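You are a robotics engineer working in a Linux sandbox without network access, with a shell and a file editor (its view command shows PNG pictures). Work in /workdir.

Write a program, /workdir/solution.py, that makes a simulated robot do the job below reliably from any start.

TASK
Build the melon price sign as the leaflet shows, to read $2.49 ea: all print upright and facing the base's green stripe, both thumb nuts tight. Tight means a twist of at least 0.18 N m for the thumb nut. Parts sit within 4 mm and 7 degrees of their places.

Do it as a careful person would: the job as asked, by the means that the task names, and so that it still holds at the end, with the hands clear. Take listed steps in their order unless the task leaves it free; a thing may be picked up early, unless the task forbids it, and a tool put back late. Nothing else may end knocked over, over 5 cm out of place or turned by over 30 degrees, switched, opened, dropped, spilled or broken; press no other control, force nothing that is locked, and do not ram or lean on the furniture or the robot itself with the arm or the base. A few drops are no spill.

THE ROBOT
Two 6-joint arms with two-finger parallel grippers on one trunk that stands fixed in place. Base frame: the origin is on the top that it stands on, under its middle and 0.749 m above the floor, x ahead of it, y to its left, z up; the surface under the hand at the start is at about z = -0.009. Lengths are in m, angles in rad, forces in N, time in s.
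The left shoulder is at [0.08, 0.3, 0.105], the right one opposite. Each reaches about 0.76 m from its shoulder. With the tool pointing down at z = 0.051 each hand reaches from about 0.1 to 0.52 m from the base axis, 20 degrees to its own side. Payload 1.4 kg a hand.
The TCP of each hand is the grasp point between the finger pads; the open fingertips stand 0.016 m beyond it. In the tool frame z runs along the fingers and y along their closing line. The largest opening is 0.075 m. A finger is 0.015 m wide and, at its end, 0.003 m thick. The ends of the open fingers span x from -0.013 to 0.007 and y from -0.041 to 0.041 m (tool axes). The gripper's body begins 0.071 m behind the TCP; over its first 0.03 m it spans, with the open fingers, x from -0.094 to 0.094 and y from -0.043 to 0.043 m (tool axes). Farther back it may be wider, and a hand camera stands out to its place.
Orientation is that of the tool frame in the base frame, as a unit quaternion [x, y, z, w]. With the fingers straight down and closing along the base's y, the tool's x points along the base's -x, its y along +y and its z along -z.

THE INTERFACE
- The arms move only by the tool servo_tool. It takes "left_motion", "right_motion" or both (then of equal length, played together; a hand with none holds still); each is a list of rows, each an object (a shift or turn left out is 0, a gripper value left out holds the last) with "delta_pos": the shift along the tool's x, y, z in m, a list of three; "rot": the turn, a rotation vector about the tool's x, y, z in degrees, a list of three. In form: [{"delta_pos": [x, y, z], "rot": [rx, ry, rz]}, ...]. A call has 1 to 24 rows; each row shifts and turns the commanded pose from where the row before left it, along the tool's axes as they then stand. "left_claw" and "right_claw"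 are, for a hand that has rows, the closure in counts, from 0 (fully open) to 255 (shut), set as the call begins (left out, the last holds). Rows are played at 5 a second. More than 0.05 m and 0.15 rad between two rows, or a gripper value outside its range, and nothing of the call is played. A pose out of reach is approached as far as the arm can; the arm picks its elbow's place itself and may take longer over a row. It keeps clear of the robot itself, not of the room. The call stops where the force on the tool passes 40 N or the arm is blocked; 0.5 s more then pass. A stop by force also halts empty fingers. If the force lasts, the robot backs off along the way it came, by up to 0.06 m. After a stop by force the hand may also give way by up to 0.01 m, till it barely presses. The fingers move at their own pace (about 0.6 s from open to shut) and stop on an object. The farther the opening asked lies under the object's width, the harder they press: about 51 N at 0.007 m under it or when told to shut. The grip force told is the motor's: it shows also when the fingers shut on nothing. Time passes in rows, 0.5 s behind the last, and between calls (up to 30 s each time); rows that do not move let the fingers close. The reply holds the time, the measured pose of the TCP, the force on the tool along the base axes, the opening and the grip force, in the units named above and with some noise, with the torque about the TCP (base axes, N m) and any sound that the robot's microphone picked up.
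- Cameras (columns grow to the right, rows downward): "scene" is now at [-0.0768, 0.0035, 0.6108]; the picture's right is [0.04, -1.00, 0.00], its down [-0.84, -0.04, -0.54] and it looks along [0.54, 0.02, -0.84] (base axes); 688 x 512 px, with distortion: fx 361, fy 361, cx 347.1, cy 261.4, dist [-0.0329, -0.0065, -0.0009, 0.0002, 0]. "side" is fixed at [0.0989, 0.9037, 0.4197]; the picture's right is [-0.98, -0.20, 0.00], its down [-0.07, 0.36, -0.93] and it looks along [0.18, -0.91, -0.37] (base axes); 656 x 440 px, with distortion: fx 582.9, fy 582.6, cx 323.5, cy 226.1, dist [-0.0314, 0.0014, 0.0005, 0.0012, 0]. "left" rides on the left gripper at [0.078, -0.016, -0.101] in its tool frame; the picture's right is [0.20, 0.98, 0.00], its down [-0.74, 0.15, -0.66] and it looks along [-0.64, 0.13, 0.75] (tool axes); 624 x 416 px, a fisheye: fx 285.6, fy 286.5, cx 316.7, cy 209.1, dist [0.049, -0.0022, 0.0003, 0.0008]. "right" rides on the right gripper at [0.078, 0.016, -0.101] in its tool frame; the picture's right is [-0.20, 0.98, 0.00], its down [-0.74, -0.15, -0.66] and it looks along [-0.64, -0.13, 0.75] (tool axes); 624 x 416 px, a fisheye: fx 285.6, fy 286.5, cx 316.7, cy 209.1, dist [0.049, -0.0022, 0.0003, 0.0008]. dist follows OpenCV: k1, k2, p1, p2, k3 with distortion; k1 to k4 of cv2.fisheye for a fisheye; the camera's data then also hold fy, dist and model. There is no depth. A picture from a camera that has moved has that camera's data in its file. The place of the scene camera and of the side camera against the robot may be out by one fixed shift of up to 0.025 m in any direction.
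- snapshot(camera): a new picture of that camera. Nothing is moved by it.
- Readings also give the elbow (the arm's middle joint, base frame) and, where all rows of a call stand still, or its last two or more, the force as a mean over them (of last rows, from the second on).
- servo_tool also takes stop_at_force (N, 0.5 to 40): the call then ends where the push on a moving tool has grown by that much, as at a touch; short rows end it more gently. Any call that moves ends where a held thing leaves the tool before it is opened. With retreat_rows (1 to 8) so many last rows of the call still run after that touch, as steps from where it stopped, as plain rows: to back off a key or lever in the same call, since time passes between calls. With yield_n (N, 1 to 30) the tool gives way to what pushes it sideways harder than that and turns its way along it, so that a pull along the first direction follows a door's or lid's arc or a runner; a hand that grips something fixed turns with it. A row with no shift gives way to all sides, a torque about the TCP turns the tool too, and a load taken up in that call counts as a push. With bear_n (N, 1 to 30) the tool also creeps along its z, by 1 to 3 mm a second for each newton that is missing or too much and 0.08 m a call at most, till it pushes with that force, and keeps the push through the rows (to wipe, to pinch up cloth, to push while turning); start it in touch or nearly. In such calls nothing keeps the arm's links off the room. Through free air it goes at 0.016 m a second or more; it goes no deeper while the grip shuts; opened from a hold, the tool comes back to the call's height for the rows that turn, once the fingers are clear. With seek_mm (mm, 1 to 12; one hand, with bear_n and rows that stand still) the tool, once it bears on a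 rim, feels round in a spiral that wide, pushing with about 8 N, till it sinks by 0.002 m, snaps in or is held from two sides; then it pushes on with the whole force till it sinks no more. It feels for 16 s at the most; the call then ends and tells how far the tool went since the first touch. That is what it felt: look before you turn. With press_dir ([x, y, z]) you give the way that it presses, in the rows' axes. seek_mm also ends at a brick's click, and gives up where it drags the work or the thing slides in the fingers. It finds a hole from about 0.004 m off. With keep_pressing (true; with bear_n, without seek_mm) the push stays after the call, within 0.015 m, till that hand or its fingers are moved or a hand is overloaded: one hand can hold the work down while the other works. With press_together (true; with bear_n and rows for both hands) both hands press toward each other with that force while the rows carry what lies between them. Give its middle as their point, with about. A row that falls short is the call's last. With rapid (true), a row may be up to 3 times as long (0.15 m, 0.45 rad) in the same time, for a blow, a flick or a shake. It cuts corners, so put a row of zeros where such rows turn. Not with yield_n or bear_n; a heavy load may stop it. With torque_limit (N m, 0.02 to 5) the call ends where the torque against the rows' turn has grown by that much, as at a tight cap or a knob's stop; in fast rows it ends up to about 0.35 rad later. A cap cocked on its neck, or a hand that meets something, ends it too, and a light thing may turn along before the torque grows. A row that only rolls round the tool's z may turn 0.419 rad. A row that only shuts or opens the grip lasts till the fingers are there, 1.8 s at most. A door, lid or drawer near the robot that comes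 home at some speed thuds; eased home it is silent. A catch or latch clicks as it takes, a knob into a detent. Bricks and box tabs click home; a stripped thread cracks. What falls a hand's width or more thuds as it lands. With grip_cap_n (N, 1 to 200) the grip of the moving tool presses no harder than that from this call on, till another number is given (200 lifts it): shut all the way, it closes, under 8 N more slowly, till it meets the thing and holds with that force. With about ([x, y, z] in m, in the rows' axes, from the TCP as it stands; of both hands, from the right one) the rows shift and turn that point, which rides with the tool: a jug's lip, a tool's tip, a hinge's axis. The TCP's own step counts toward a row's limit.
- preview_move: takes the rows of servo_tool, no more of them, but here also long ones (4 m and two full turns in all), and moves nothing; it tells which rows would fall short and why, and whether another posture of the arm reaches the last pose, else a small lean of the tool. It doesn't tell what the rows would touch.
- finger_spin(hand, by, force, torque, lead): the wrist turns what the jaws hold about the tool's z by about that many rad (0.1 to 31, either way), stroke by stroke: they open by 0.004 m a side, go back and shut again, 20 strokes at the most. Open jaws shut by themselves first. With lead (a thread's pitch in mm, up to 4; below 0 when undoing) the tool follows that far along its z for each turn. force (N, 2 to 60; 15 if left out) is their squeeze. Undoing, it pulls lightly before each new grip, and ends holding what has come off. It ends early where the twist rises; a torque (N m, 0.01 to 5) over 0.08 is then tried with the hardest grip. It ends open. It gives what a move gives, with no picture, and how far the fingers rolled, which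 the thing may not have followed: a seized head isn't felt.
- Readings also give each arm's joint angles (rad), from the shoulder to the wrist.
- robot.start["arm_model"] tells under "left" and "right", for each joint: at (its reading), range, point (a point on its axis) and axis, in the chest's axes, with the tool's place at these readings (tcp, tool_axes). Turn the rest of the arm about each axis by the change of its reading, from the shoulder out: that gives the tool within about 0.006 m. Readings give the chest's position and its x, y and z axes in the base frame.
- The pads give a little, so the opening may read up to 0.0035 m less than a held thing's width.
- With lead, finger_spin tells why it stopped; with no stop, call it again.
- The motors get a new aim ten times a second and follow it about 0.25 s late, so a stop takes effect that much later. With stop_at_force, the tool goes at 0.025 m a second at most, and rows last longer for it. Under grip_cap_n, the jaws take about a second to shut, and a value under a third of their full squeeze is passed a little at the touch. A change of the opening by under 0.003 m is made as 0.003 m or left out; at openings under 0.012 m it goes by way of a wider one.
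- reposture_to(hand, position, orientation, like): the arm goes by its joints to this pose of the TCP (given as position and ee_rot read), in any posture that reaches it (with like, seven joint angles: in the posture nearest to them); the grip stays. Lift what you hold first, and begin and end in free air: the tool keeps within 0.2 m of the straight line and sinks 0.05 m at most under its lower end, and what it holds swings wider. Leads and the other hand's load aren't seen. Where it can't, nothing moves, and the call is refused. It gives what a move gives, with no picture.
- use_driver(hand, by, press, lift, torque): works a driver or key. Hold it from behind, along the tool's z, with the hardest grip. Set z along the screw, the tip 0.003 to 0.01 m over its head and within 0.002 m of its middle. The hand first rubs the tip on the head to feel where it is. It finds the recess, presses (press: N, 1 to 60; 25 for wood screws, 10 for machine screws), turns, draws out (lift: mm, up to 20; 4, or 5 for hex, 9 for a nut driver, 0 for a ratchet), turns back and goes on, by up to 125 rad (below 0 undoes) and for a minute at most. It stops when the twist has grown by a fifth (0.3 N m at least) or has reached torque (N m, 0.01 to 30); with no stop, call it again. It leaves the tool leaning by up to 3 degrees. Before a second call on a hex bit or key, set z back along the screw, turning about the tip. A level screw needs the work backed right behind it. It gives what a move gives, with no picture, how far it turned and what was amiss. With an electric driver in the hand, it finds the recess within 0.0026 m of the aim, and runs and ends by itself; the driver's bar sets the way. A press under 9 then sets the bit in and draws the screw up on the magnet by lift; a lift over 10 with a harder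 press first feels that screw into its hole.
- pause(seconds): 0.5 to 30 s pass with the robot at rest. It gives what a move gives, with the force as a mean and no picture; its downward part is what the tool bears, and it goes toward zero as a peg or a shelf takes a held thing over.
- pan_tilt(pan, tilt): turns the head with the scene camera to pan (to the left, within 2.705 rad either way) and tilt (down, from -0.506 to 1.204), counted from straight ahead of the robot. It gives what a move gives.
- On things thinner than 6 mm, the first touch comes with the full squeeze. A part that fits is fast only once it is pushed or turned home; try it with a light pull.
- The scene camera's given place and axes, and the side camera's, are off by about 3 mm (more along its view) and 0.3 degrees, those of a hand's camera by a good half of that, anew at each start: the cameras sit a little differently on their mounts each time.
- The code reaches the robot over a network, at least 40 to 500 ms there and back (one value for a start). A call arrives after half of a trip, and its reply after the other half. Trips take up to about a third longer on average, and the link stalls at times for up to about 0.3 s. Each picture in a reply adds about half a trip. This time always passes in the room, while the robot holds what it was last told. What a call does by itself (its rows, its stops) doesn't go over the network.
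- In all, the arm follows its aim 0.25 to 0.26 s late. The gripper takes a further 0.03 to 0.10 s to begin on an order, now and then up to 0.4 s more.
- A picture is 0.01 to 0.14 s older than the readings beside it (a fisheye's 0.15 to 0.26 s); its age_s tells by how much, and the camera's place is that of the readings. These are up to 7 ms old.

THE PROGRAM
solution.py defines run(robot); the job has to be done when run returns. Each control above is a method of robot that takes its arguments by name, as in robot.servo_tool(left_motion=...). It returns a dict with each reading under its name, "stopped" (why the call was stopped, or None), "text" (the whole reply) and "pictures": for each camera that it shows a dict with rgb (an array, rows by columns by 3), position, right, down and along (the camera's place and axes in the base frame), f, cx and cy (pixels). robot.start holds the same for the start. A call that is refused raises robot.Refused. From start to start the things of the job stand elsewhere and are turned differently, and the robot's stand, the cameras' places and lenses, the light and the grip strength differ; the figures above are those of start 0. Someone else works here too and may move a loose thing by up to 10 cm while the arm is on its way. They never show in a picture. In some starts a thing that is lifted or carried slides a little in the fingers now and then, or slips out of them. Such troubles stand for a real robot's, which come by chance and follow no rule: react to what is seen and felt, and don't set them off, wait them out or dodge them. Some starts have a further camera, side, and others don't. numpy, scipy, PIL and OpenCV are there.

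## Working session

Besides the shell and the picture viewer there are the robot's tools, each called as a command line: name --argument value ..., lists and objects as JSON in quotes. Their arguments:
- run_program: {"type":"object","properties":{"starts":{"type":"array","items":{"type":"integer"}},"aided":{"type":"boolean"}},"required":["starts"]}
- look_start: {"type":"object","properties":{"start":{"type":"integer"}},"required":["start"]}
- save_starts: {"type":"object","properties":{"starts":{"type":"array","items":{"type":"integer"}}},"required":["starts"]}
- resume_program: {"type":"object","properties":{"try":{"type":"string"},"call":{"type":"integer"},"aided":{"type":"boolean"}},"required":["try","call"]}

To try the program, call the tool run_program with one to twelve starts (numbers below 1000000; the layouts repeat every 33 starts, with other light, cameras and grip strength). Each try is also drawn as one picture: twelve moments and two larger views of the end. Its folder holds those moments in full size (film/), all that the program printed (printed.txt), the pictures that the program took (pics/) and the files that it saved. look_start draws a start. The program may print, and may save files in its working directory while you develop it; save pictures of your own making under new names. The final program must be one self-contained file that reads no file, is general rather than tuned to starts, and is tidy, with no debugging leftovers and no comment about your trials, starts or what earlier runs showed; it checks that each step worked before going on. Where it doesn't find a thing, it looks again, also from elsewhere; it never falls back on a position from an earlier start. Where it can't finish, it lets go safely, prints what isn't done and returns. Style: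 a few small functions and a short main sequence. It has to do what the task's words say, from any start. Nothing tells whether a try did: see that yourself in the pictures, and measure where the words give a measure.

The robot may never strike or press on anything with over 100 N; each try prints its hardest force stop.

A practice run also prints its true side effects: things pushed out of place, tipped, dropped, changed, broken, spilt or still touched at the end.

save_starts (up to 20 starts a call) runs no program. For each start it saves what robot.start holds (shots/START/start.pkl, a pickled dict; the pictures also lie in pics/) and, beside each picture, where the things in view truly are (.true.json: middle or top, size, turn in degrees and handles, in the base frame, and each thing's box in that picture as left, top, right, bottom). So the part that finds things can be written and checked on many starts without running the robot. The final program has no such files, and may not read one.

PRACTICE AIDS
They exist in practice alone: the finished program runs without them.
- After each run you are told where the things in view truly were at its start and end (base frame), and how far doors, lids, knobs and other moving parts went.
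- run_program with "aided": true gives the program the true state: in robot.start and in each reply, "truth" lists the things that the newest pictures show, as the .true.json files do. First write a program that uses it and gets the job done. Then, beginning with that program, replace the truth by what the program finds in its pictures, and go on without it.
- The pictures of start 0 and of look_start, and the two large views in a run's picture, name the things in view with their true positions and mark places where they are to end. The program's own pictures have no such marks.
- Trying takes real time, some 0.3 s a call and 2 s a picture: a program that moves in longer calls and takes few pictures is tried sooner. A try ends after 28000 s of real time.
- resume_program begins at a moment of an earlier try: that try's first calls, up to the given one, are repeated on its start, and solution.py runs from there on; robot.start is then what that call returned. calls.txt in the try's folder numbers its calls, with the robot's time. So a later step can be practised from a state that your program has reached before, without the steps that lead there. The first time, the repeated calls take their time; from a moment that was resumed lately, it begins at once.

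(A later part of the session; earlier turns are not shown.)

```bash
cd /workdir; cat /tmp/dryall.txt | tail -50; wc src/*.py; ps aux | grep dry | head
```

```text
0  AttributeError: 'Blind' object has no attribute 'colours' 1  AttributeError: 'Blind' object has no attribute 'colours'   119   676  4453 src/a_geom.py
  150  1073  6961 src/b_shapes.py
  232  1189 10092 src/c_belief.py
  304  2095 17533 src/d_vision.py
  173   978  7952 src/e_motion.py
  191  1599 11372 src/f_plan.py
  284  1726 13888 src/g_find.py
  448  2274 19001 src/h_task.py
 1901 11610 91252 total
agent     7165  0.0  0.0   4320  2612 ?        S    02:55   0:00 grep dry
```

```bash
cd /workdir; cat src/h_task.py
```

```text
# ---------------------------------------------------------------- taking and handing over

def approach(arm, part, grasp, opening):
    """Goes to the part and closes in on it by sight, until it is between the open fingers."""
    open_to(arm, opening)
    near, halfway, _, far = way_out(arm, part.pose() @ grasp)
    travel(arm, arm.joints(part.pose() @ grasp @ far))
    for stop, tolerance in ((far, .002), (halfway, .002), (near, .002), (np.eye(4), .001)):
        if look(arm, part).lacks(part) and not arm.other().held():
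            raise Astray(f'the {part.name} is not where it was')
        settle(arm, lambda: part.pose() @ grasp @ stop, tolerance)


def close_on(arm, part, width):
    arm.grip(0, wait=4)
    note('GRIP', arm.opening * 1000)
    if not max(.001, width - .006) < arm.opening < width + .002:
        let_go(arm, width)
        raise Astray(f'the {part.name} is not between the fingers')


def take_hold(arm, part, grasp, width, lean=np.eye(4)):
    approach(arm, part, grasp @ lean, min(width + SPARE, .075))
    close_on(arm, part, width)
    slip = untwist(inv(arm.pose()) @ part.pose() @ grasp) * [1, 0, 1, 0, 1, 0]
    part.attach(arm, twist(slip) @ inv(grasp), doubt([1, .5, 1], [.7, 1.2, .7], grasp))


def pick(arm, part, grasp, width, lean):
    make_way(arm.other(), [arm.joints(part.pose() @ grasp @ lean @ STANDOFF)])
    part.homes = [(part.parent, part.local(), 2 * part.play())]
    take_hold(arm, part, grasp, width, lean)
    for T in (shift(z=.008) @ arm.pose(), above(arm, arm.pose(), .03, .06)):
        steer(arm, T, pace=.15)
    look(arm, part)


def hand_over(arm, part, grasp, width):
    """The arm takes the part out of the other hand."""
    giver, places = arm.other(), np.vstack([meeting_places(arm.cell) for _ in range(3)])
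    hold, openings = places @ inv(part.local()), np.full(len(places), width + SPARE)
    cost = strain(Room(arm, [part], []), [(places @ grasp, openings), (places @ grasp @ STANDOFF, openings)])
    cost += strain(Room(giver, postures=[]), [(hold, openings), (hold @ STANDOFF, openings)])
    places, hold, cost = (a[np.isfinite(cost)] for a in (places, hold, cost))
    if not len(places):
        raise Setback(f'no place to hand over the {part.name}')
    gap = np.minimum(Room(giver, postures=[]).clearance(giver.joints(hold), giver.opening, True),
                     Room(arm, [part], []).clearance(arm.joints(places @ grasp @ STANDOFF), width + SPARE))
    cost += (np.maximum(.05 - gap, 0) / .015) ** 2 + .3 * norm(giver.joints(hold) - giver.q, axis=1)
    meeting = giver.joints(hold[np.argmin(cost)])
    make_way(arm, [meeting])
    travel(giver, meeting)
    look(giver)
    take_hold(arm, part, grasp, width)
    let_go(giver, giver.opening)
    look(arm)


def let_go(arm, width):
    arm.grip(width + SPARE, wait=3)
    steer(arm, arm.pose() @ way_out(arm, arm.pose())[-1])


def put_down(arm):
    """Sets the held part on a free patch of the table, if possible where both arms reach it."""
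    cell, part, room = arm.cell, arm.held(), Room(arm, postures=[])
    x, y, yaw = cell.random.uniform([.14, -.5, -PI], [.5, .5, PI], (3000, 3)).T
    spots = cell.table.pose() @ shift(x, y) @ turn('z', yaw)
    tools, openings = spots @ inv(part.local()), np.full(len(spots), arm.opening + SPARE)
    cost = strain(room, [(shift(z=z) @ tools, openings) for z in (.004, LIFT)])
    room.poses, room.halves = room.poses[1:], room.halves[1:]
    space = room.gaps(apply(spots, part.shape.points), 0).min(1)
    cost += np.where(space > .015, .3 / np.clip(space, .015, .1), np.inf)
    cost += sum(40 * np.maximum(np.hypot(x - .06, y - .3 * s) - .42, 0) for s in SIDE.values())
    if not np.isfinite(cost.min()):
        raise Setback(f'no room to put down the {part.name}')
    spot, tool = spots[np.argmin(cost)], tools[np.argmin(cost)]
    make_way(arm.other(), [arm.joints(tool)])
    travel(arm, arm.joints(shift(z=LIFT) @ tool))
    settle(arm, lambda: shift(z=.006) @ tool, .002)
    steer(arm, shift(z=-.003) @ tool, pace=.1)
    part.attach(cell.table, inv(cell.table.pose()) @ spot, doubt([3, 3, 0], [0, 0, 2]))
    let_go(arm, arm.opening)
    look(arm)


def choose_twin(cell, job):
    """Of two like parts that are still to be had, lets the job take the handier one."""
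    def cost():
        try:
            return job.cost if plan(cell, job)[-1] is not cell.table else 100
        except Setback:
            return np.inf

    def swap():
        a.parent, a.rest, a.at, a.homes, b.parent, b.rest, b.at, b.homes = b.parent, b.rest, b.at, b.homes, a.parent, a.rest, a.at, a.homes

    a, b = job.part, cell.things[job.part.name.replace(' 1', ' 2')]
    if a is not b and a.parent not in cell.arms:
        before = cost()
        swap()
        if cost() > before:
            swap()


def fetch(cell, job):
    """Gets the part into the hand that can seat it."""
    for _ in range(8):
        (arm, *grip), *rest = plan(cell, job)
        if job.part.parent is not arm:
            pick(arm, job.part, *grip, job.lean)
        elif not rest:
            return arm
        elif rest[0] is cell.table:
            job.relays += 1
            put_down(arm)
        else:
            hand_over(arm.other(), job.part, *rest[0][1:])
    raise Setback(f'no hand can seat the {job.part.name}')


# ---------------------------------------------------------------- seating

THREAD = .005


class Job:
    """A part and its way in: marks are where its two ends enter, as (thing, x, z); depth is how far it then sinks."""

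    def __init__(self, part, marks, half, depth, rise=.02, turns=(0,)):
        self.part, self.marks, self.half, self.depth, self.rise, self.turns = part, marks, half, depth, rise, turns
        self.turn, self.lean, self.long, self.cameras, self.chain, self.relays = 0, LEANS[0], half > .1, [], [], 0

    def mouth(self, end=0):
        """The frame where the end -1 or 1 of the part, or its middle, enters."""
        frames = [host.pose() @ shift(x, 0, z) for host, x, z in self.marks]
        a, b = (T[:3, 3] for T in frames)
        y = np.cross(frames[0][:3, 2] + frames[1][:3, 2], b - a)
        axes = np.transpose([b - a, y, np.cross(b - a, y)])
        T = shift(*(a + b + end * (b - a)) / 2)
        T[:3, :3] = axes / norm(axes, axis=0)
        return T

    def seat(self):
        return self.mouth() @ shift(z=-self.depth)

    def place(self):
        """The part's seat as (host, pose on it, doubt)."""
        host = self.marks[0][0].root() if self.long else self.marks[0][0]
        return host, inv(host.pose()) @ self.seat(), self.part.play()

    def seated(self):
        return self.part.parent is self.place()[0] and all(norm(self.miss(end) + self.depth * UP) < .0045 for end in (-1, 1))

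    def way(self):
        """Poses that the hand has to take the part through."""
        swings = [turn('z', a) @ shift(z=z) for a in (-.6, .6) for z in (-THREAD, 0)] * (self.part.shape is NUT)
        return self.seat() @ np.array([np.eye(4), *swings, shift(z=self.depth + .009), shift(z=self.depth + self.rise)])

    def foot(self, end=0):
        return turn('z', -self.turn) @ shift(end * self.half)

    def miss(self, end=0):
        """Where that end of the part is against its mouth."""
        return (inv(self.mouth(end)) @ self.part.pose() @ self.foot(end))[:3, 3]

    def tool(self, offset, end=0):
        """The tool pose that holds that end at an offset from its mouth."""
        return self.mouth(end) @ offset @ inv(self.part.local() @ self.foot(end))


def watch(job):
    """Looks at the part and its seat, both of which may have given a little."""
    arm = job.cameras[0]
    if arm.held():
        job.part.loosen(job.part.slide(.2, .3))
    shake(arm.cell)
    photos = [look(camera) for camera in job.cameras]
    note('   ..', job.miss(-1) * 1000, job.miss(1) * 1000, arm.cell.last[arm.hand + '_contact_force'])
    return photos


def shake(cell):
    """The parts of the sign may have rocked in their seats, or come back to rest."""
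    base, *parts = cell.load_of(cell.things['base'])
    for part in parts:
        cell.belief.blur(part.at, .8 * part.play(), keep=.6)


def wanted(job):
    rows = []
    for end, (host, _, _) in zip((-1, 1), job.marks):
        point = job.mouth(end)[:3, 3]
        rows.append(job.mouth()[:3, :3].T @ (point_sway(job.part, point) - point_sway(host, point)))
    return np.vstack(rows)


def call_watcher(arm, job):
    """Brings the other camera to watch the part go in."""
    postures = [arm.q] + [arm.joints(job.tool(shift(z=z)) @ back) for z in (0, -job.depth) for back in (np.eye(4), STANDOFF)]
    things = [job.part] + arm.cell.load_of(arm.cell.things['base'])
    if take_view(arm.other(), things, job.mouth()[:3, 3], wanted(job) * np.tile([.7, 1, .5], 2)[:, None], postures):
        job.cameras.append(arm.other())


def enter(arm, job, end=0, slant=np.eye(4)):
    """Lines an end of the part up over its mouth and lowers it; tells whether it went in."""
    def hover(height):
        steer(arm, job.tool(shift(z=height) @ slant, end))
        learn(arm, job.tool(shift(z=height if height > .002 else job.miss(end)[2]) @ slant, end))

    def astray():
        return max(np.abs((job.miss(e) - slant[:3, 3])[:2] * [.4 if end else 1, 1]).max() for e in ([end] if end else [-1, 1]))

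    for attempt in range(4):
        for _ in range(3):
            hover(.003)
            if astray() < .0006:
                break
        watch(job)
        if job.miss(end)[2] > .01:
            raise Setback(f'the {job.part.name} is caught on the way to its seat')
        if astray() < .0008:
            break
    height = min(job.miss(end)[2], .003)
    while job.miss(end)[2] > -.003:
        if job.miss(end)[2] - height > (.004 if end else .007):
            return False
        height -= .002
        note('down', height * 1000)
        hover(height)
        watch(job)
    return True


def push_home(arm, job):
    """Pushes the part down to its seat, rocking it where it sticks; tells whether it got there."""
    angle = min(.04, .0015 / job.half)
    for rock in [np.eye(4)] + [turn(axis, s * a) for axis, a in zip('zyx', (angle, angle, .04)) for s in (1, -1)]:
        height = job.miss()[2]
        while job.miss()[2] - height < .007 and height > -job.depth - .01:
            height = min(height, job.miss()[2]) - (.012 if height > .02 - job.depth else .004)
            steer(arm, job.tool(shift(z=height) @ rock), pace=.15)
            note('push', height * 1000, job.miss() * 1000)
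            if job.long:
                watch(job)
        steer(arm, arm.pose())
        watch(job)
        if job.miss()[2] < .003 - job.depth:
            return True
    return False


def bring(arm, job):
    make_way(arm.other(), [arm.joints(job.tool(shift(z=z))) for z in (0, job.rise)])
    travel(arm, arm.joints(above(arm, job.tool(np.eye(4)), .01, job.rise)))
    job.cameras = [arm]
    if watch(job)[0].lacks(arm.cell.things['base']):
        raise Astray('the base is not where it was')
    settle(arm, lambda: above(arm, job.tool(np.eye(4)), .01, job.rise), .002)
    first = int(np.sign((inv(job.mouth()) @ arm.camera.pose())[0, 3]))
    steps = [(end, shift(-.002 * end * (job.part.shape is not BAR)) @ turn('y', .052 * first)) for end in (first, -first)]
    steps = steps if job.long else [(0, np.eye(4))]
    steer(arm, job.tool(shift(z=.009) @ steps[0][1], steps[0][0]), pace=.2)
    call_watcher(arm, job)
    watch(job)
    return steps


def seat(arm, job):
    for step in bring(arm, job):
        note('STEP', step[:1])
        if not any(enter(arm, job, *step) for _ in range(4)):
            raise Setback(f'the {job.part.name} does not go in')
    if not push_home(arm, job):
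        raise Setback(f'the {job.part.name} sticks')
    job.part.attach(*job.place())
    job.turn = 0
    let_go(arm, arm.opening)
    if all(photo.lacks(job.part) for photo in watch(job)):
        lose(arm.cell, job)
        raise Astray(f'the {job.part.name} did not stay in its place')
    note('SITS', job.miss(-1) * 1000, job.miss(1) * 1000)


# ---------------------------------------------------------------- tightening

STROKE_STEP = .12
TIGHT = .36


def longest_stroke(cell, nut):
    """The arm, the grasp and the angles about the stud for the longest clockwise stroke."""
    angles, strokes = np.arange(PI, -2 * PI, -STROKE_STEP), []
    for arm, tilt in itertools.product(cell.arms, np.radians(range(15, 41, 5))):
        grasp, room = shift(z=.012) @ turn('y', -tilt) @ DOWN @ inv(PAD), Room(arm, [nut], [])
        stages = [(nut.pose() @ shift(z=z - nut.local()[2, 3]) @ turn('z', angles) @ grasp, 0 * angles + .04) for z in (.154, .161)]
        cost = strain(room, stages)
        for good, run in itertools.groupby(range(len(angles)), lambda k: cost[k] < 5):
            run = list(run)
            if good and len(run) > 4:
                strokes.append((min(len(run), 20) - 12 * tilt, arm, grasp, angles[run][:22]))
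    if not strokes:
        raise Setback(f'no hand can turn the {nut.name}')
    return max(strokes, key=first)[1:]


def swing(arm, nut, grasp, angles, **options):
    q = arm.joints(nut.pose() @ turn('z', angles) @ grasp)
    return arm.drive(np.clip(q[1:] + lead(arm, np.diff(q, axis=0)), LOW, HIGH), **options)


def swung(arm, nut, grasp, angles):
    """How many of the angles of a stroke the hand has passed."""
    return np.argmin(norm(arm.joints(nut.pose() @ turn('z', angles) @ grasp) - arm.q, axis=1))


def pull_tight(arm, nut, grasp, angles):
    """Turns on in small steps until the twist has been high enough twice running; tells whether it was."""
    twists = [0]
    for angle in np.arange(angles[swung(arm, nut, grasp, angles)], angles[-1], -.03):
        swing(arm, nut, shift(z=-.002) @ grasp, np.array([angle + .03, angle]))
        twists.append(arm.torque[2])
        if min(twists[-2:]) > TIGHT:
            break
    note('twists', 100 * np.array(twists))
    return min(twists[-2:]) > TIGHT


def tighten(cell, job):
    """Runs the nut down its stud stroke by stroke and pulls it tight."""
    nut, snug = job.part, False
    arm, grasp, angles = longest_stroke(cell, nut)
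    note('STROKES', arm.hand, np.degrees(np.ptp(angles)), np.degrees(np.arccos(-grasp[2, 2])))
    make_way(arm.other(), arm.joints(nut.pose() @ turn('z', angles[::3]) @ grasp))
    job.cameras, start = [arm], turn('z', angles[0]) @ grasp
    approach(arm, nut, turn('z', angles[len(angles) // 2]) @ grasp, .04)
    for _ in range(80):
        swing(arm, nut, grasp, angles[max(swung(arm, nut, grasp, angles), 1)::-1])
        watch(job)
        settle(arm, lambda: nut.pose() @ start, .0015, 2)
        close_on(arm, nut, NUT.size[0])
        snug = snug or not swing(arm, nut, shift(z=-.001) @ grasp, angles, torque_limit=.2)
        tight, snug = snug and pull_tight(arm, nut, grasp, angles), arm.torque[2] > .2
        sunk = swung(arm, nut, grasp, angles) * STROKE_STEP / (2 * PI) * MM
        note('STROKE', nut.local()[2, 3] * 1000, arm.torque[2], cell.last[arm.hand + '_contact_force'])
        nut.attach(nut.parent, shift(STUD * MM, 0, np.clip(nut.local()[2, 3] - sunk, .154, .161)), doubt(.3, [.3, .3, 0]))
        arm.grip(.04)
        if tight:
            let_go(arm, NUT.size[0])
            if job.miss()[2] > -job.depth - THREAD / 3:
                raise Setback(f'the {nut.name} binds before it is down')
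            return
    raise Setback(f'the {nut.name} does not get tight')


# ---------------------------------------------------------------- the job


def jobs_of(things):
    base, bar, posts = things['base'], things['cross bar'], [things['post 1'], things['post 2']]

    def into(name, host, x, half, depth, **options):
        return Job(things[name], [(host, x + end * half, host.shape.size[2]) for end in (-1, 1)], abs(half), depth, **options)

    jobs = [into(f'tile {sign}', base, .041 * (i - 2), .018, .012, rise=.07) for i, sign in enumerate(['$', '2.', '4', '9', 'ea'])]
    jobs += [into('post 1', base, -.116, .012, .019, rise=.07), into('post 2', base, .116, -.012, .019, rise=.07)]
    jobs += [Job(things[name], [(post, .0057, .143) for post in posts], .1103, depth, rise=.03)
             for name, depth in (('origin strip', .0665), ('name panel', .049))]
    jobs += [Job(bar, [(post, STUD * MM, .167) for post in posts], .119, .024, turns=(0, PI))]
    jobs += [Job(things[f'nut {i + 1}'], [(post, STUD * MM + x, .167) for x in (-MM, MM)], MM, .0075,
                 turns=np.radians(range(0, 360, 30))) for i, post in enumerate(posts)]
    return jobs + [into('melon topper', bar, -.045, .012, .009), into('star topper', bar, .045, .012, .009)]


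def lose(cell, job):
    """Gives up the part's place; it may be back where it came from, in its seat or anywhere on the table."""
    job.part.homes, job.turn = job.part.homes[:1] + [job.place()], 0
    job.part.attach(cell.table, AWAY, doubt(0, 0))


def regroup(cell, job):
    """After a setback: feels whether the part is still held, and if so draws it out of its seat."""
    arm = job.part.parent
    if arm in cell.arms:
        arm.grip(0, wait=4)
        if arm.opening < .001:
            return lose(cell, job)
        job.part.loosen(job.part.slide(3, 3))
        look(arm)
        if norm(job.miss()[:2]) < .01 and job.miss()[2] < .008:
            steer(arm, shift(z=.012 - job.miss()[2]) @ arm.pose(), pace=.15)


def fit(cell, job):
    for thing in (cell.things['base'], job.part):
        if thing.unread:
            find_front(cell, thing)
    if not job.seated():
        choose_twin(cell, job)
        seat(fetch(cell, job), job)
    if job.part.shape is NUT:
        tighten(cell, job)


def persist(cell, job):
    """Fits one part, trying again after setbacks."""
    trouble = None
    for attempt in range(10):
        try:
            if trouble:
                regroup(cell, job)
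                park_both(cell)
                if isinstance(trouble, Astray) or attempt % 3 == 0 or any(map(Thing.lost, cell.things.values())):
                    take_stock(cell)
            return fit(cell, job)
        except Setback as setback:
            print(f'{job.part.name}: {setback}')
            note('SETBACK', setback)
            trouble = setback
    raise trouble


def withdraw(arm):
    """Leaves the hand empty and clear of everything."""
    try:
        if arm.held():
            put_down(arm)
        make_way(arm, [arm.other().q])
    except Setback as setback:
        print(f'The {arm.hand} hand stays where it is: {setback}')


def run(robot):
    cell, jobs = Cell(robot), []
    try:
        explore(cell)
        jobs = jobs_of(cell.things)
        while jobs:
            persist(cell, jobs[0])
            del jobs[0]
        print('The sign is built.')
    except (Setback, robot.Refused) as reason:
        print(f'Not done ({reason}):', ', '.join(job.part.name for job in jobs) or 'the whole sign')
    for arm in sorted(cell.arms, key=lambda arm: not arm.held()):
        withdraw(arm)
```

```bash
cd /workdir; cat src/a_geom.py src/b_shapes.py src/c_belief.py
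```

```text
import collections
import itertools

import cv2
import numpy as np
from scipy.spatial.transform import Rotation

# ---------------------------------------------------------------- geometry

PI, MM = np.pi, .001
norm = np.linalg.norm
inv = np.linalg.inv


def shift(x=0., y=0., z=0.):
    """Translation as a 4x4 pose; like the other helpers it takes arrays too."""
    p = np.stack(np.broadcast_arrays(x, y, z), -1)
    T = np.tile(np.eye(4), p.shape[:-1] + (1, 1))
    T[..., :3, 3] = p
    return T


def turn(axis, angle):
    """Rotation about the axis 'x', 'y' or 'z' as a 4x4 pose."""
    i, j = {'x': (1, 2), 'y': (2, 0), 'z': (0, 1)}[axis]
    T = np.tile(np.eye(4), np.shape(angle) + (1, 1))
    T[..., i, i] = T[..., j, j] = np.cos(angle)
    T[..., j, i] = np.sin(angle)
    T[..., i, j] = -T[..., j, i]
    return T


def twist(d):
    """Pose from a shift and a rotation vector."""
    T = np.eye(4)
    T[:3, 3], T[:3, :3] = d[:3], cv2.Rodrigues(np.array(d[3:], float))[0]
    return T


def untwist(T):
    return np.r_[T[:3, 3], Rotation.from_matrix(T[:3, :3]).as_rotvec()]


def adjoint(T):
    """Carries small twists from the frame T into the frame that T is given in."""
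    A = np.zeros((6, 6))
    x, y, z = T[:3, 3]
    A[:3, :3] = A[3:, 3:] = T[:3, :3]
    A[:3, 3:] = np.array([[0, -z, y], [z, 0, -x], [-y, x, 0]]) @ T[:3, :3]
    return A


def apply(T, points):
    return points @ np.swapaxes(T[..., :3, :3], -1, -2) + T[..., None, :3, 3]


# ---------------------------------------------------------------- arm kinematics

SIDE = {'left': 1, 'right': -1}
DOWN = np.diag([-1., 1, -1, 1])
PAD = shift(z=.009)
AXES = [2, 1, 1, 1, 0, 2]
LOW = np.array([-2.5, -1.5, .3, -1.53, -1.53, -2.06])
HIGH = np.array([2.5, 2.03, 3.03, 1.535, 1.53, 2.06])


def links(hand, q):
    """Frames of the six links and of the tool for joint angles q."""
    T = [shift(.06, .3 * SIDE[hand], .064) @ turn('z', q[..., 0])]
    for step in (shift(.02, 0, .041) @ turn('y', q[..., 1]),
                 shift(z=.264) @ turn('y', q[..., 2] - PI / 2),
                 shift(.245, 0, .06) @ turn('y', q[..., 3] - PI / 2),
                 shift(z=-.074) @ turn('x', q[..., 4]),
                 shift(z=-.035) @ turn('z', q[..., 5]),
                 shift(-.044, 0, -.1313) @ DOWN):
        T.append(T[-1] @ step)
    return T


def joints_for(hand, T):
    """Joint angles that put the tool at T; out of reach they lie beyond the limits."""
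    wrist = (T @ [-.044, 0, -.1663, 1])[..., :3] - [.06, .3 * SIDE[hand], .105]
    pan = np.arctan2(wrist[..., 1], wrist[..., 0])
    M = turn('z', -pan) @ T @ DOWN
    pitch = np.arctan2(M[..., 0, 2], M[..., 2, 2])
    r = np.hypot(wrist[..., 0], wrist[..., 1]) - .02 + .074 * np.sin(pitch)
    z = wrist[..., 2] + .074 * np.cos(pitch)
    upper, fore = .264, np.hypot(.245, .06)
    bend = np.arccos(np.clip((r * r + z * z - upper ** 2 - fore ** 2) / (2 * upper * fore), -1, 1))
    shoulder = np.arctan2(r, z) - np.arctan2(fore * np.sin(bend), upper + fore * np.cos(bend))
    elbow = bend + np.arctan2(.06, .245)
    return np.stack([pan, shoulder, elbow, pitch + PI - shoulder - elbow,
                     -np.arcsin(np.clip(M[..., 1, 2], -1, 1)),
                     np.arctan2(M[..., 1, 0], M[..., 1, 1])], -1)


def jacobian(frames, centre):
    """The twist of the tool about a centre per radian of each joint."""
    axes = np.stack([T[..., :3, k] for T, k in zip(frames, AXES)], -2)
    levers = centre[..., None, :] - np.stack([T[..., :3, 3] for T in frames[:6]], -2)
    return np.swapaxes(np.concatenate([np.cross(axes, levers), axes], -1), -1, -2)


def joints_per_shift(hand, q):
    """Joint changes that shift the tool along x, y and z, as far as the arm isn't stretched that way."""
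    frames = links(hand, q)
    J = jacobian(frames, frames[-1][..., :3, 3])
    return np.linalg.solve(np.swapaxes(J, -1, -2) @ J + .025 ** 2 * np.eye(6), np.swapaxes(J[..., :3, :], -1, -2))


def wrist_radius(q):
    """How far the wrist is in front of the arm's upright axis; near it the arm can't be steered."""
    fore = q[..., 1] + q[..., 2]
    return .02 + .264 * np.sin(q[..., 1]) + .245 * np.sin(fore) - .06 * np.cos(fore) + .074 * np.sin(fore + q[..., 3])


def slack(q):
    """How far the joints are from their nearest limit, and from postures in which the arm can't be steered."""
    return np.min([(q - LOW).min(-1), (HIGH - q).min(-1), q[..., 2] - .5, 8 * (wrist_radius(q) - .05)], 0)


def beads(a, b, radius, count):
    """A row of balls (x, y, z, radius), given in mm."""
    return np.c_[np.linspace(a, b, count), np.full(count, radius)] * MM


def finger_balls(depths):
    """Balls that fill a finger at these distances from its tip."""
    radii = np.interp(depths, [0, 31, 61], [1.4, 4.5, 11])
    return np.vstack([beads((7 - r, r, 16 - d), (1.3 * r - 5 - .88 * d, r, 16 - d), r, 2 + (d > 10))
                      for d, r in zip(depths, radii)])


FINGER = [finger_balls([1.5, 7, 13, 21, 31]),
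          np.vstack([finger_balls([32, 44, 58]), beads((-6, 15, -57), (-82, 14, -61), 15, 4)])]
LIMBS = [(0, beads((0, 0, -40), (15, 0, 40), 52, 3)),
         (1, beads((0, 0, 50), (0, 0, 264), 42, 5)),
         (2, beads((30, 0, 45), (190, 0, 60), 42, 4)),
         (3, np.vstack([beads((0, 0, 0), (62, 0, -74), 42, 3), beads((0, 0, -74), (0, 0, -74), 38, 1)])),
         (6, beads((-44, 0, -115), (-44, 0, -140), 36, 2)),
         (6, np.vstack([beads((-1, y, -85), (-80, y, -88), 22, 3) for y in (-26, 26)])),
         (6, beads((-2, 0, -83), (-84, 0, -83), 13, 7)),
         (6, beads((10, 0, -115), (55, 0, -112), 16, 3))]


def arm_balls(hand, opening):
    """The arm as convex groups of balls: a list of (link, balls)."""
    camera = np.array([[85, -17 * SIDE[hand], -109, 20]]) * MM
    return LIMBS + [(6, camera)] + [(6, (balls + [0, opening / 2, 0, 0]) * [1, s, 1, 1]) for balls in FINGER for s in (1, -1)]


# ---------------------------------------------------------------- shapes (mm)
# A part's origin is the middle of its foot; x runs along it, z up, the print faces -y.

SHARP, HOLE, ROUND = range(3)
UP = np.array([0, 0, 1.])
EDGE_NUMBERS = itertools.count()


def line(a, b, face, other_face, kind=SHARP, number=None):
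    """Samples of an edge: point, step to the next, the two face normals, kind, edge number."""
    a, b = np.array(a, float) * MM, np.array(b, float) * MM
    n = max(1, round(norm(b - a) / .0015))
    rest = np.r_[(b - a) / n, face, other_face, kind, next(EDGE_NUMBERS) if number is None else number]
    return np.c_[a + (np.arange(n)[:, None] + .5) / n * (b - a), np.tile(rest, (n, 1))]


def rect(w, d, x=0, y=0):
    return [(x + i * w / 2, y + j * d / 2) for i, j in ((-1, -1), (1, -1), (1, 1), (-1, 1))]


def arc(r, x=0, y=0, angles=range(0, 360, 20)):
    return [(x + r * np.cos(t), y + r * np.sin(t)) for t in np.radians(angles)]


def loft(rings, kind=SHARP, foot=True):
    """Edges of a solid through rings (anticlockwise outline, height) with equally many corners."""
    rings = np.array([np.c_[outline, [z] * len(outline)] for outline, z in rings], float)
    nexts = np.roll(rings, -1, 1)
    faces = np.cross(nexts[1:] - rings[:-1], rings[1:] - nexts[:-1])
    faces = np.r_[[0 * rings[0] - UP], faces / norm(faces, axis=-1)[..., None], [0 * rings[0] + UP]]
    edges = []
    for k, i in np.ndindex(rings.shape[:2]):
        if (k or foot) and faces[k, i] @ faces[k + 1, i] < .99:
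            edges.append(line(rings[k, i], nexts[k, i], faces[k, i], faces[k + 1, i]))
        if k:
            edges.append(line(rings[k - 1, i], rings[k, i], faces[k, i], faces[k, i - 1], kind))
    return np.vstack(edges)


def prism(outline, low, high, kind=SHARP, foot=True):
    return loft([(outline, low), (outline, high)], kind, foot)


def hole(outline, z):
    return np.vstack([line([*a, z], [*b, z], UP, UP, HOLE) for a, b in zip(outline, outline[1:] + outline[:1])])


def moved(edges, rotation):
    return np.c_[apply(rotation, edges[:, :12].reshape(-1, 3)).reshape(-1, 12), edges[:, 12:]]


def cutout(outline):
    """Edges of a standing 4 mm sheet."""
    return moved(prism(outline, -2, 2, ROUND), turn('x', PI / 2))


def box(w, d, low, high, x=0, y=0):
    return np.array([x, y, (low + high) / 2, w / 2, d / 2, (high - low) / 2]) * MM


class Shape:
    """Edges to look for, and boxes (middle, half size) that hide and obstruct."""

    def __init__(self, edges, boxes):
        self.edges, self.boxes = np.vstack(edges), np.array(boxes)
        self.size = np.ptp(self.edges[:, :3], axis=0)
        cells = np.unique(np.round(self.edges[:, :3] / .012), axis=0, return_index=True)[1]
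        self.points = self.edges[cells, :3]


def block(w, d, h, holes=()):
    return Shape([prism(rect(w, d), 0, h)] + [hole(outline, h) for outline in holes], [box(w, d, 0, h)])


def plate(w, d, h, lead_in):
    return Shape([loft([(rect(w - 4, d / 2), 0), (rect(w, d), lead_in), (rect(w, d), h)])], [box(w, d, 0, h)])


def post_shape():
    def grooved(half):
        return [(-12, -9), (12, -9), (12, -half), (5, -half), (5, half), (12, half), (12, 9), (-12, 9)]

    lower = loft([(rect(19, 13), 0), (rect(24, 18), 4), (rect(24, 18), 76.5)])
    stud = [(arc(r, STUD, 0, range(0, 360, 30)), z) for r, z in ((3, 143), (3, 165.5), (2, 167))]
    return Shape([lower[lower[:, 2] < .0764], loft(stud, ROUND, foot=False),
                  loft([(grooved(2.65), 76.5), (grooved(2.65), 139), (grooved(4.6), 143)], foot=False)],
                 [box(24, 18, 0, 76.5), box(17, 18, 0, 143, -3.5), box(5.5, 5.5, 143, 167, STUD)]
                 + [box(24, d, 0, h, 0, s * (9 - d / 2)) for s in (-1, 1) for d, h in ((6.3, 139), (4.4, 143))])


def star_outline():
    rays = [arc(24 if angle % 30 else 28, 0, 39.5, [angle])[0] for angle in range(-60, 241, 15)]
    return [(-12, 0), (12, 0)] + rays


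FINGER_OUTLINE = np.array([(7, 59.2, -45), (7, 46.4, -15), (7, 40, 16), (7, 37.5, 16), (-4.9, 37.5, 16),
                           (-23.8, 37.8, -6), (-45.7, 39.5, -30)])
OPEN_FINGERS = Shape([line(a * [1, s, 1], b * [1, s, 1], UP, -UP)
                      for a, b in zip(FINGER_OUTLINE, FINGER_OUTLINE[1:]) for s in (1, -1)], [])
STUD = -3
BASE = block(274, 90, 24, [rect(38.6, 6.7, 41 * i) for i in range(-2, 3)] + [rect(25.2, 19.5, x) for x in (-116, 116)])
TILE = plate(37, 5, 68, 3)
POST = post_shape()
STRIP = plate(220.4, 4, 18, 2)
PANEL = plate(220.4, 4, 47, 2)
BAR = block(268, 20, 12, [outline for s in (-1, 1) for outline in (arc(4.2, 119 * s), rect(25.2, 5.2, 45 * s))])
NUT = Shape([loft([(arc(12.7), 5), (arc(12.2), 15)], ROUND), hole(arc(3.5, 0, 0, range(0, 360, 30)), 15)],
            [box(24, 24, 5, 15), box(10, 10, 0, 5)])
MELON = Shape([cutout([(-12, 0), (12, 0)] + arc(32, 0, 44, np.r_[-68:1:17, 180:249:17]))],
              [box(64, 4, 18, 44), box(24, 4, 0, 18)])
STAR = Shape([cutout(star_outline())], [box(54, 4, 15, 67), box(24, 4, 0, 15)])
TILE_HOLDER = Shape([prism(rect(220, 110), 0, 17.7), prism(rect(220, 41, 0, 34.5), 17.7, 50, foot=False)],
                    [box(220, 110, 0, 17.7), box(220, 41, 0, 50, 0, 34.5)])
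POST_HOLDER = block(280, 60, 24)
PANEL_HOLDER = block(170, 90, 14)
LEAFLET = Shape([moved(prism(rect(420, 315, 0, 157.5), -1, 0), turn('x', 1.))],
                [box(420, 200 - y, 0, 1.56 * y + 45, 0, 100 + y / 2) for y in range(0, 160, 30)])
WALL = Shape([line((0, 0, 0), (1, 0, 0), -UP, -UP)], [box(3000, 100, 0, 1000, 0, 50)])


# ---------------------------------------------------------------- what is where

class Setback(Exception):
    """A step did not work out and may be tried again."""


class Astray(Setback):
    """Something is not where it was thought to be."""


class Belief:
    """One Gaussian over all uncertain numbers: arm calibration, lenses, poses of things."""

    def __init__(self):
        self.mean, self.cov = np.zeros(0), np.zeros((0, 0))

    def add(self, sigma):
        at = np.arange(len(sigma)) + len(self.mean)
        self.mean, self.cov = np.pad(self.mean, (0, len(at))), np.pad(self.cov, (0, len(at)))
        self.blur(at, np.diag(sigma))
        return at

    def root(self):
        return np.linalg.cholesky(self.cov + 1e-13 * np.eye(len(self.cov)))

    def blur(self, at, noise, keep=1.):
        """Lets the numbers fade to the share keep and adds the columns of noise as new doubt."""
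        scale = np.ones(len(self.mean))
        scale[at] = keep
        self.mean, self.cov = self.mean * scale, self.cov * np.outer(scale, scale)
        self.cov[np.ix_(at, at)] += noise @ noise.T


def doubt(shifts, turns, frame=np.eye(4)):
    """Pose noise in mm and degrees along the axes of a frame."""
    return adjoint(frame) * np.r_[np.multiply(shifts, [MM] * 3), np.multiply(turns, [PI / 180] * 3)]


class Frame:
    """An uncertain pose that rides on its parent."""

    def __init__(self, belief, parent, local, noise):
        self.belief, self.at = belief, belief.add([0] * 6)
        self.attach(parent, local, noise)

    def attach(self, parent, local, noise):
        self.parent, self.rest = parent, local
        self.belief.blur(self.at, noise, keep=0)

    def loosen(self, noise):
        self.belief.blur(self.at, noise)

    def local(self):
        return self.rest @ twist(self.belief.mean[self.at])

    def pose(self):
        return self.parent.pose() @ self.local() if self.parent else self.local()

    def sway(self):
        """The twist of this frame in the room per unit of each uncertain number."""
        J = self.parent.sway() if self.parent else np.zeros((6, len(self.belief.mean)))
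        J[:, self.at] = adjoint(self.pose())
        return J


class Thing(Frame):
    def __init__(self, cell, name, shape, parent, local, noise):
        super().__init__(cell.belief, parent, local, noise)
        self.cell, self.name, self.shape, self.homes, self.unread = cell, name, shape, [], shape is BASE
        cell.things[name] = self

    def root(self):
        """The thing on the table or in a hand that carries this one."""
        return self.parent.root() if isinstance(self.parent, Thing) else self

    def lost(self):
        return self.middle()[2] < -1

    def middle(self):
        return (self.pose() @ [0, 0, self.shape.size[2] / 2, 1])[:3]

    def slide(self, mm, degrees):
        """Doubt about a held thing that may have slid and turned between the pads."""
        return doubt([mm, mm / 20, mm], [degrees / 10, degrees, degrees / 10], inv(self.local()) @ PAD)

    def play(self):
        """Doubt about a part that sits loosely in its seat."""
        if self.shape.size[0] > .1:
            return doubt([.7, .7, .2], [.5, .1, .2])
        return doubt([.4, .4, .1], [3 if self.shape.size[1] < .01 else .4, .4, 1.5])

    def solids(self):
        """Its boxes as (pose, half size)."""
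        boxes = self.shape.boxes
        return list(zip(self.pose() @ shift(*boxes[:, :3].T), boxes[:, 3:]))


MASSES = np.array([[0, 0, 0, 0], [0, 0, .13, 1.24], [.12, 0, .055, .85], [.05, 0, -.055, .46],
                   [0, 0, 0, .35], [-.005, 0, -.04, .5]])
OFFSET = np.array([.005, .008, .009, .05, .04, .055])
LEVERS = np.array([[0, 0, 0, .24, 0, 0], [0, 0, 0, 0, -.166, .044], [0] * 6])
WOBBLE = np.array([.0015, .0007, .0008, .0015, .0018, .002])
PLAY = np.array([.0027, .0002, 0, .0015, .0025, .0005])
SAG = np.array([0, .001, .0012, .008, .012, 0])
FRICTION = np.radians([.2, .5, .38, .3, .27, .28])
STILL = {'delta_pos': [0, 0, 0]}


class Arm:
    """One arm: its readings, its commanded pose, and the errors between readings and truth."""

    def __init__(self, cell, hand):
        self.cell, self.hand, belief, start = cell, hand, cell.belief, cell.robot.start
        self.foot = shift(.06, .3 * SIDE[hand])
        self.stand = Frame(belief, None, self.foot @ turn('y', -.015), doubt(1.5, [.25, .4, .2]))
        self.at = belief.add(np.r_[np.zeros(6), WOBBLE, PLAY / 2, SAG / 2, .005, .005, .003])
        belief.blur(np.r_[self.at[:6], self.at[24:]], np.r_[np.eye(6), LEVERS] * OFFSET)
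        belief.mean[self.at[12:24]] = np.r_[PLAY, SAG]
        self.q, self.lash, self.bias = np.zeros((3, 6))
        self.read(start)
        self.aim = links(hand, self.q)[-1]
        self.camera = Frame(belief, self, inv(self.aim) @ camera_pose(start['pictures'][hand]),
                            doubt([1.3, 1.3, 2], .2))
        self.lens = belief.add([.003, .8, .8])

    def read(self, reply):
        a, s = reply[self.hand + '_joint angles'], SIDE[self.hand]
        frames = links(self.hand, np.array([-s * a[0], a[1], a[3], a[4], s * (a[5] - PI / 2), s * a[6]]))
        frames[-1][:3, 3] = reply[self.hand + '_position']
        step = joints_for(self.hand, frames[-1]) - self.q
        self.q = self.q + step
        self.opening = reply[self.hand + '_grip_width']
        self.torque = np.array(reply[self.hand + '_wrist_torque'])
        self.lash = np.clip(self.lash - step / .003, -1, 1)
        centres = np.array([apply(T, m[:3])[0] for T, m in zip(frames, MASSES)])
        load = np.array([np.cross(MASSES[j:, 3] @ (centres[j:] - frames[j][:3, 3]), -9.8 * UP)
                         @ frames[j][:3, AXES[j]] for j in range(6)])
        self.bend = np.hstack([np.eye(6), np.eye(6), np.diag(np.clip(40 * load + self.lash, -1, 1)), np.diag(load)])
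        self.wobble(min(1, norm(step) / .5))

    def wobble(self, share):
        """A move renews this share of the errors that differ from one posture to the next."""
        self.cell.belief.blur(self.at[6:12], np.diag(WOBBLE) * (share + .2 * (share > .002)) ** .5, (1 - share) ** .5)

    def miss(self, q):
        """What the true joint angles have over the readings q."""
        errors = self.cell.belief.mean[self.at]
        return self.bend @ errors[:24] + joints_per_shift(self.hand, q) @ errors[24:]

    def frames(self, q):
        """True link frames at the readings q."""
        root = self.stand.pose() @ inv(self.foot)
        return [root @ T for T in links(self.hand, q + self.miss(q))]

    def joints(self, T):
        """Readings at which the tool truly is at T; out of reach the elbow's is that of a straight arm."""
        q = true = joints_for(self.hand, self.foot @ inv(self.stand.pose()) @ T)
        for _ in range(2 if q.size > 200 else 5):
            q = true - self.miss(q)
        return np.where(true[..., 2:3] > .4, q, true)

    def pose(self):
        return self.frames(self.q)[-1]

    def sway(self):
        J = self.stand.sway()
        J[:, self.at] = jacobian(self.frames(self.q), np.zeros(3)) @ np.c_[self.bend, joints_per_shift(self.hand, self.q)]
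        return J

    def balls(self, q, opening):
        """Groups of (centres in the room, radii)."""
        frames = self.frames(q)
        return [(apply(frames[link], balls[:, :3]), balls[:, 3]) for link, balls in arm_balls(self.hand, opening)]

    def other(self):
        return next(arm for arm in self.cell.arms if arm is not self)

    def held(self):
        return next((thing for thing in self.cell.things.values() if thing.parent is self), None)

    def play(self, rows, **options):
        """Runs rows; returns why they were stopped, if they were."""
        for i in range(0, len(rows), 24):
            reply = self.cell.robot.servo_tool(**{self.hand + '_motion': rows[i:i + 24]}, **options)
            self.cell.read(reply)
            if reply['stopped']:
                self.aim = links(self.hand, self.q)[-1]
                return reply['stopped']

    def drive(self, path, pace=1., **options):
        """Commands straight joint moves through the points of a path; returns False if a torque limit ends them."""
        rows = []
        for goal in path:
            begin = joints_for(self.hand, self.aim)
            probe = links(self.hand, np.linspace(begin, goal, 9))[-1]
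            steps = np.array([untwist(step) for step in inv(probe[:-1]) @ probe[1:]])
            count = 8 * max(norm(steps[:, :3], axis=1).max() / .04, norm(steps[:, 3:], axis=1).max() / .14) / pace
            for T in links(self.hand, np.linspace(begin, goal, int(count) + 2)[1:])[-1]:
                step, self.aim = untwist(inv(self.aim) @ T), T
                rows.append({'delta_pos': step[:3].tolist(), 'rot': np.degrees(step[3:]).tolist()})
            rows += [STILL] * int(count * pace > 1)
        stopped = self.play(rows, **options)
        if stopped and 'torque_limit' in options and 'torque' in stopped:
            return False
        lag = untwist(inv(self.aim) @ links(self.hand, self.q)[-1])
        if stopped or norm(lag[:3]) > .03 or norm(lag[3:]) > .2:
            self.aim = links(self.hand, self.q)[-1]
            raise Setback(stopped or f'the {self.hand} arm fell short')
        return True

    def grip(self, opening, wait=2):
        self.play([STILL] * wait, **{self.hand + '_claw': int(np.clip(round(255 * (1 - opening / .075)), 0, 255))})


class Cell:
    """The robot and all that is known of the table in front of it."""

    def __init__(self, robot):
        self.robot, self.belief, self.things = robot, Belief(), {}
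        self.random = np.random.default_rng(0)
        self.table = Frame(self.belief, None, shift(z=-.006), doubt([0, 0, 4], 0))
        self.arms = [Arm(self, hand) for hand in SIDE]

    def read(self, reply):
        for arm in self.arms:
            arm.read(reply)

    def load_of(self, thing):
        """The thing, followed by all that it carries."""
        return [thing] + [part for other in self.things.values() if other.parent is thing for part in self.load_of(other)]
```

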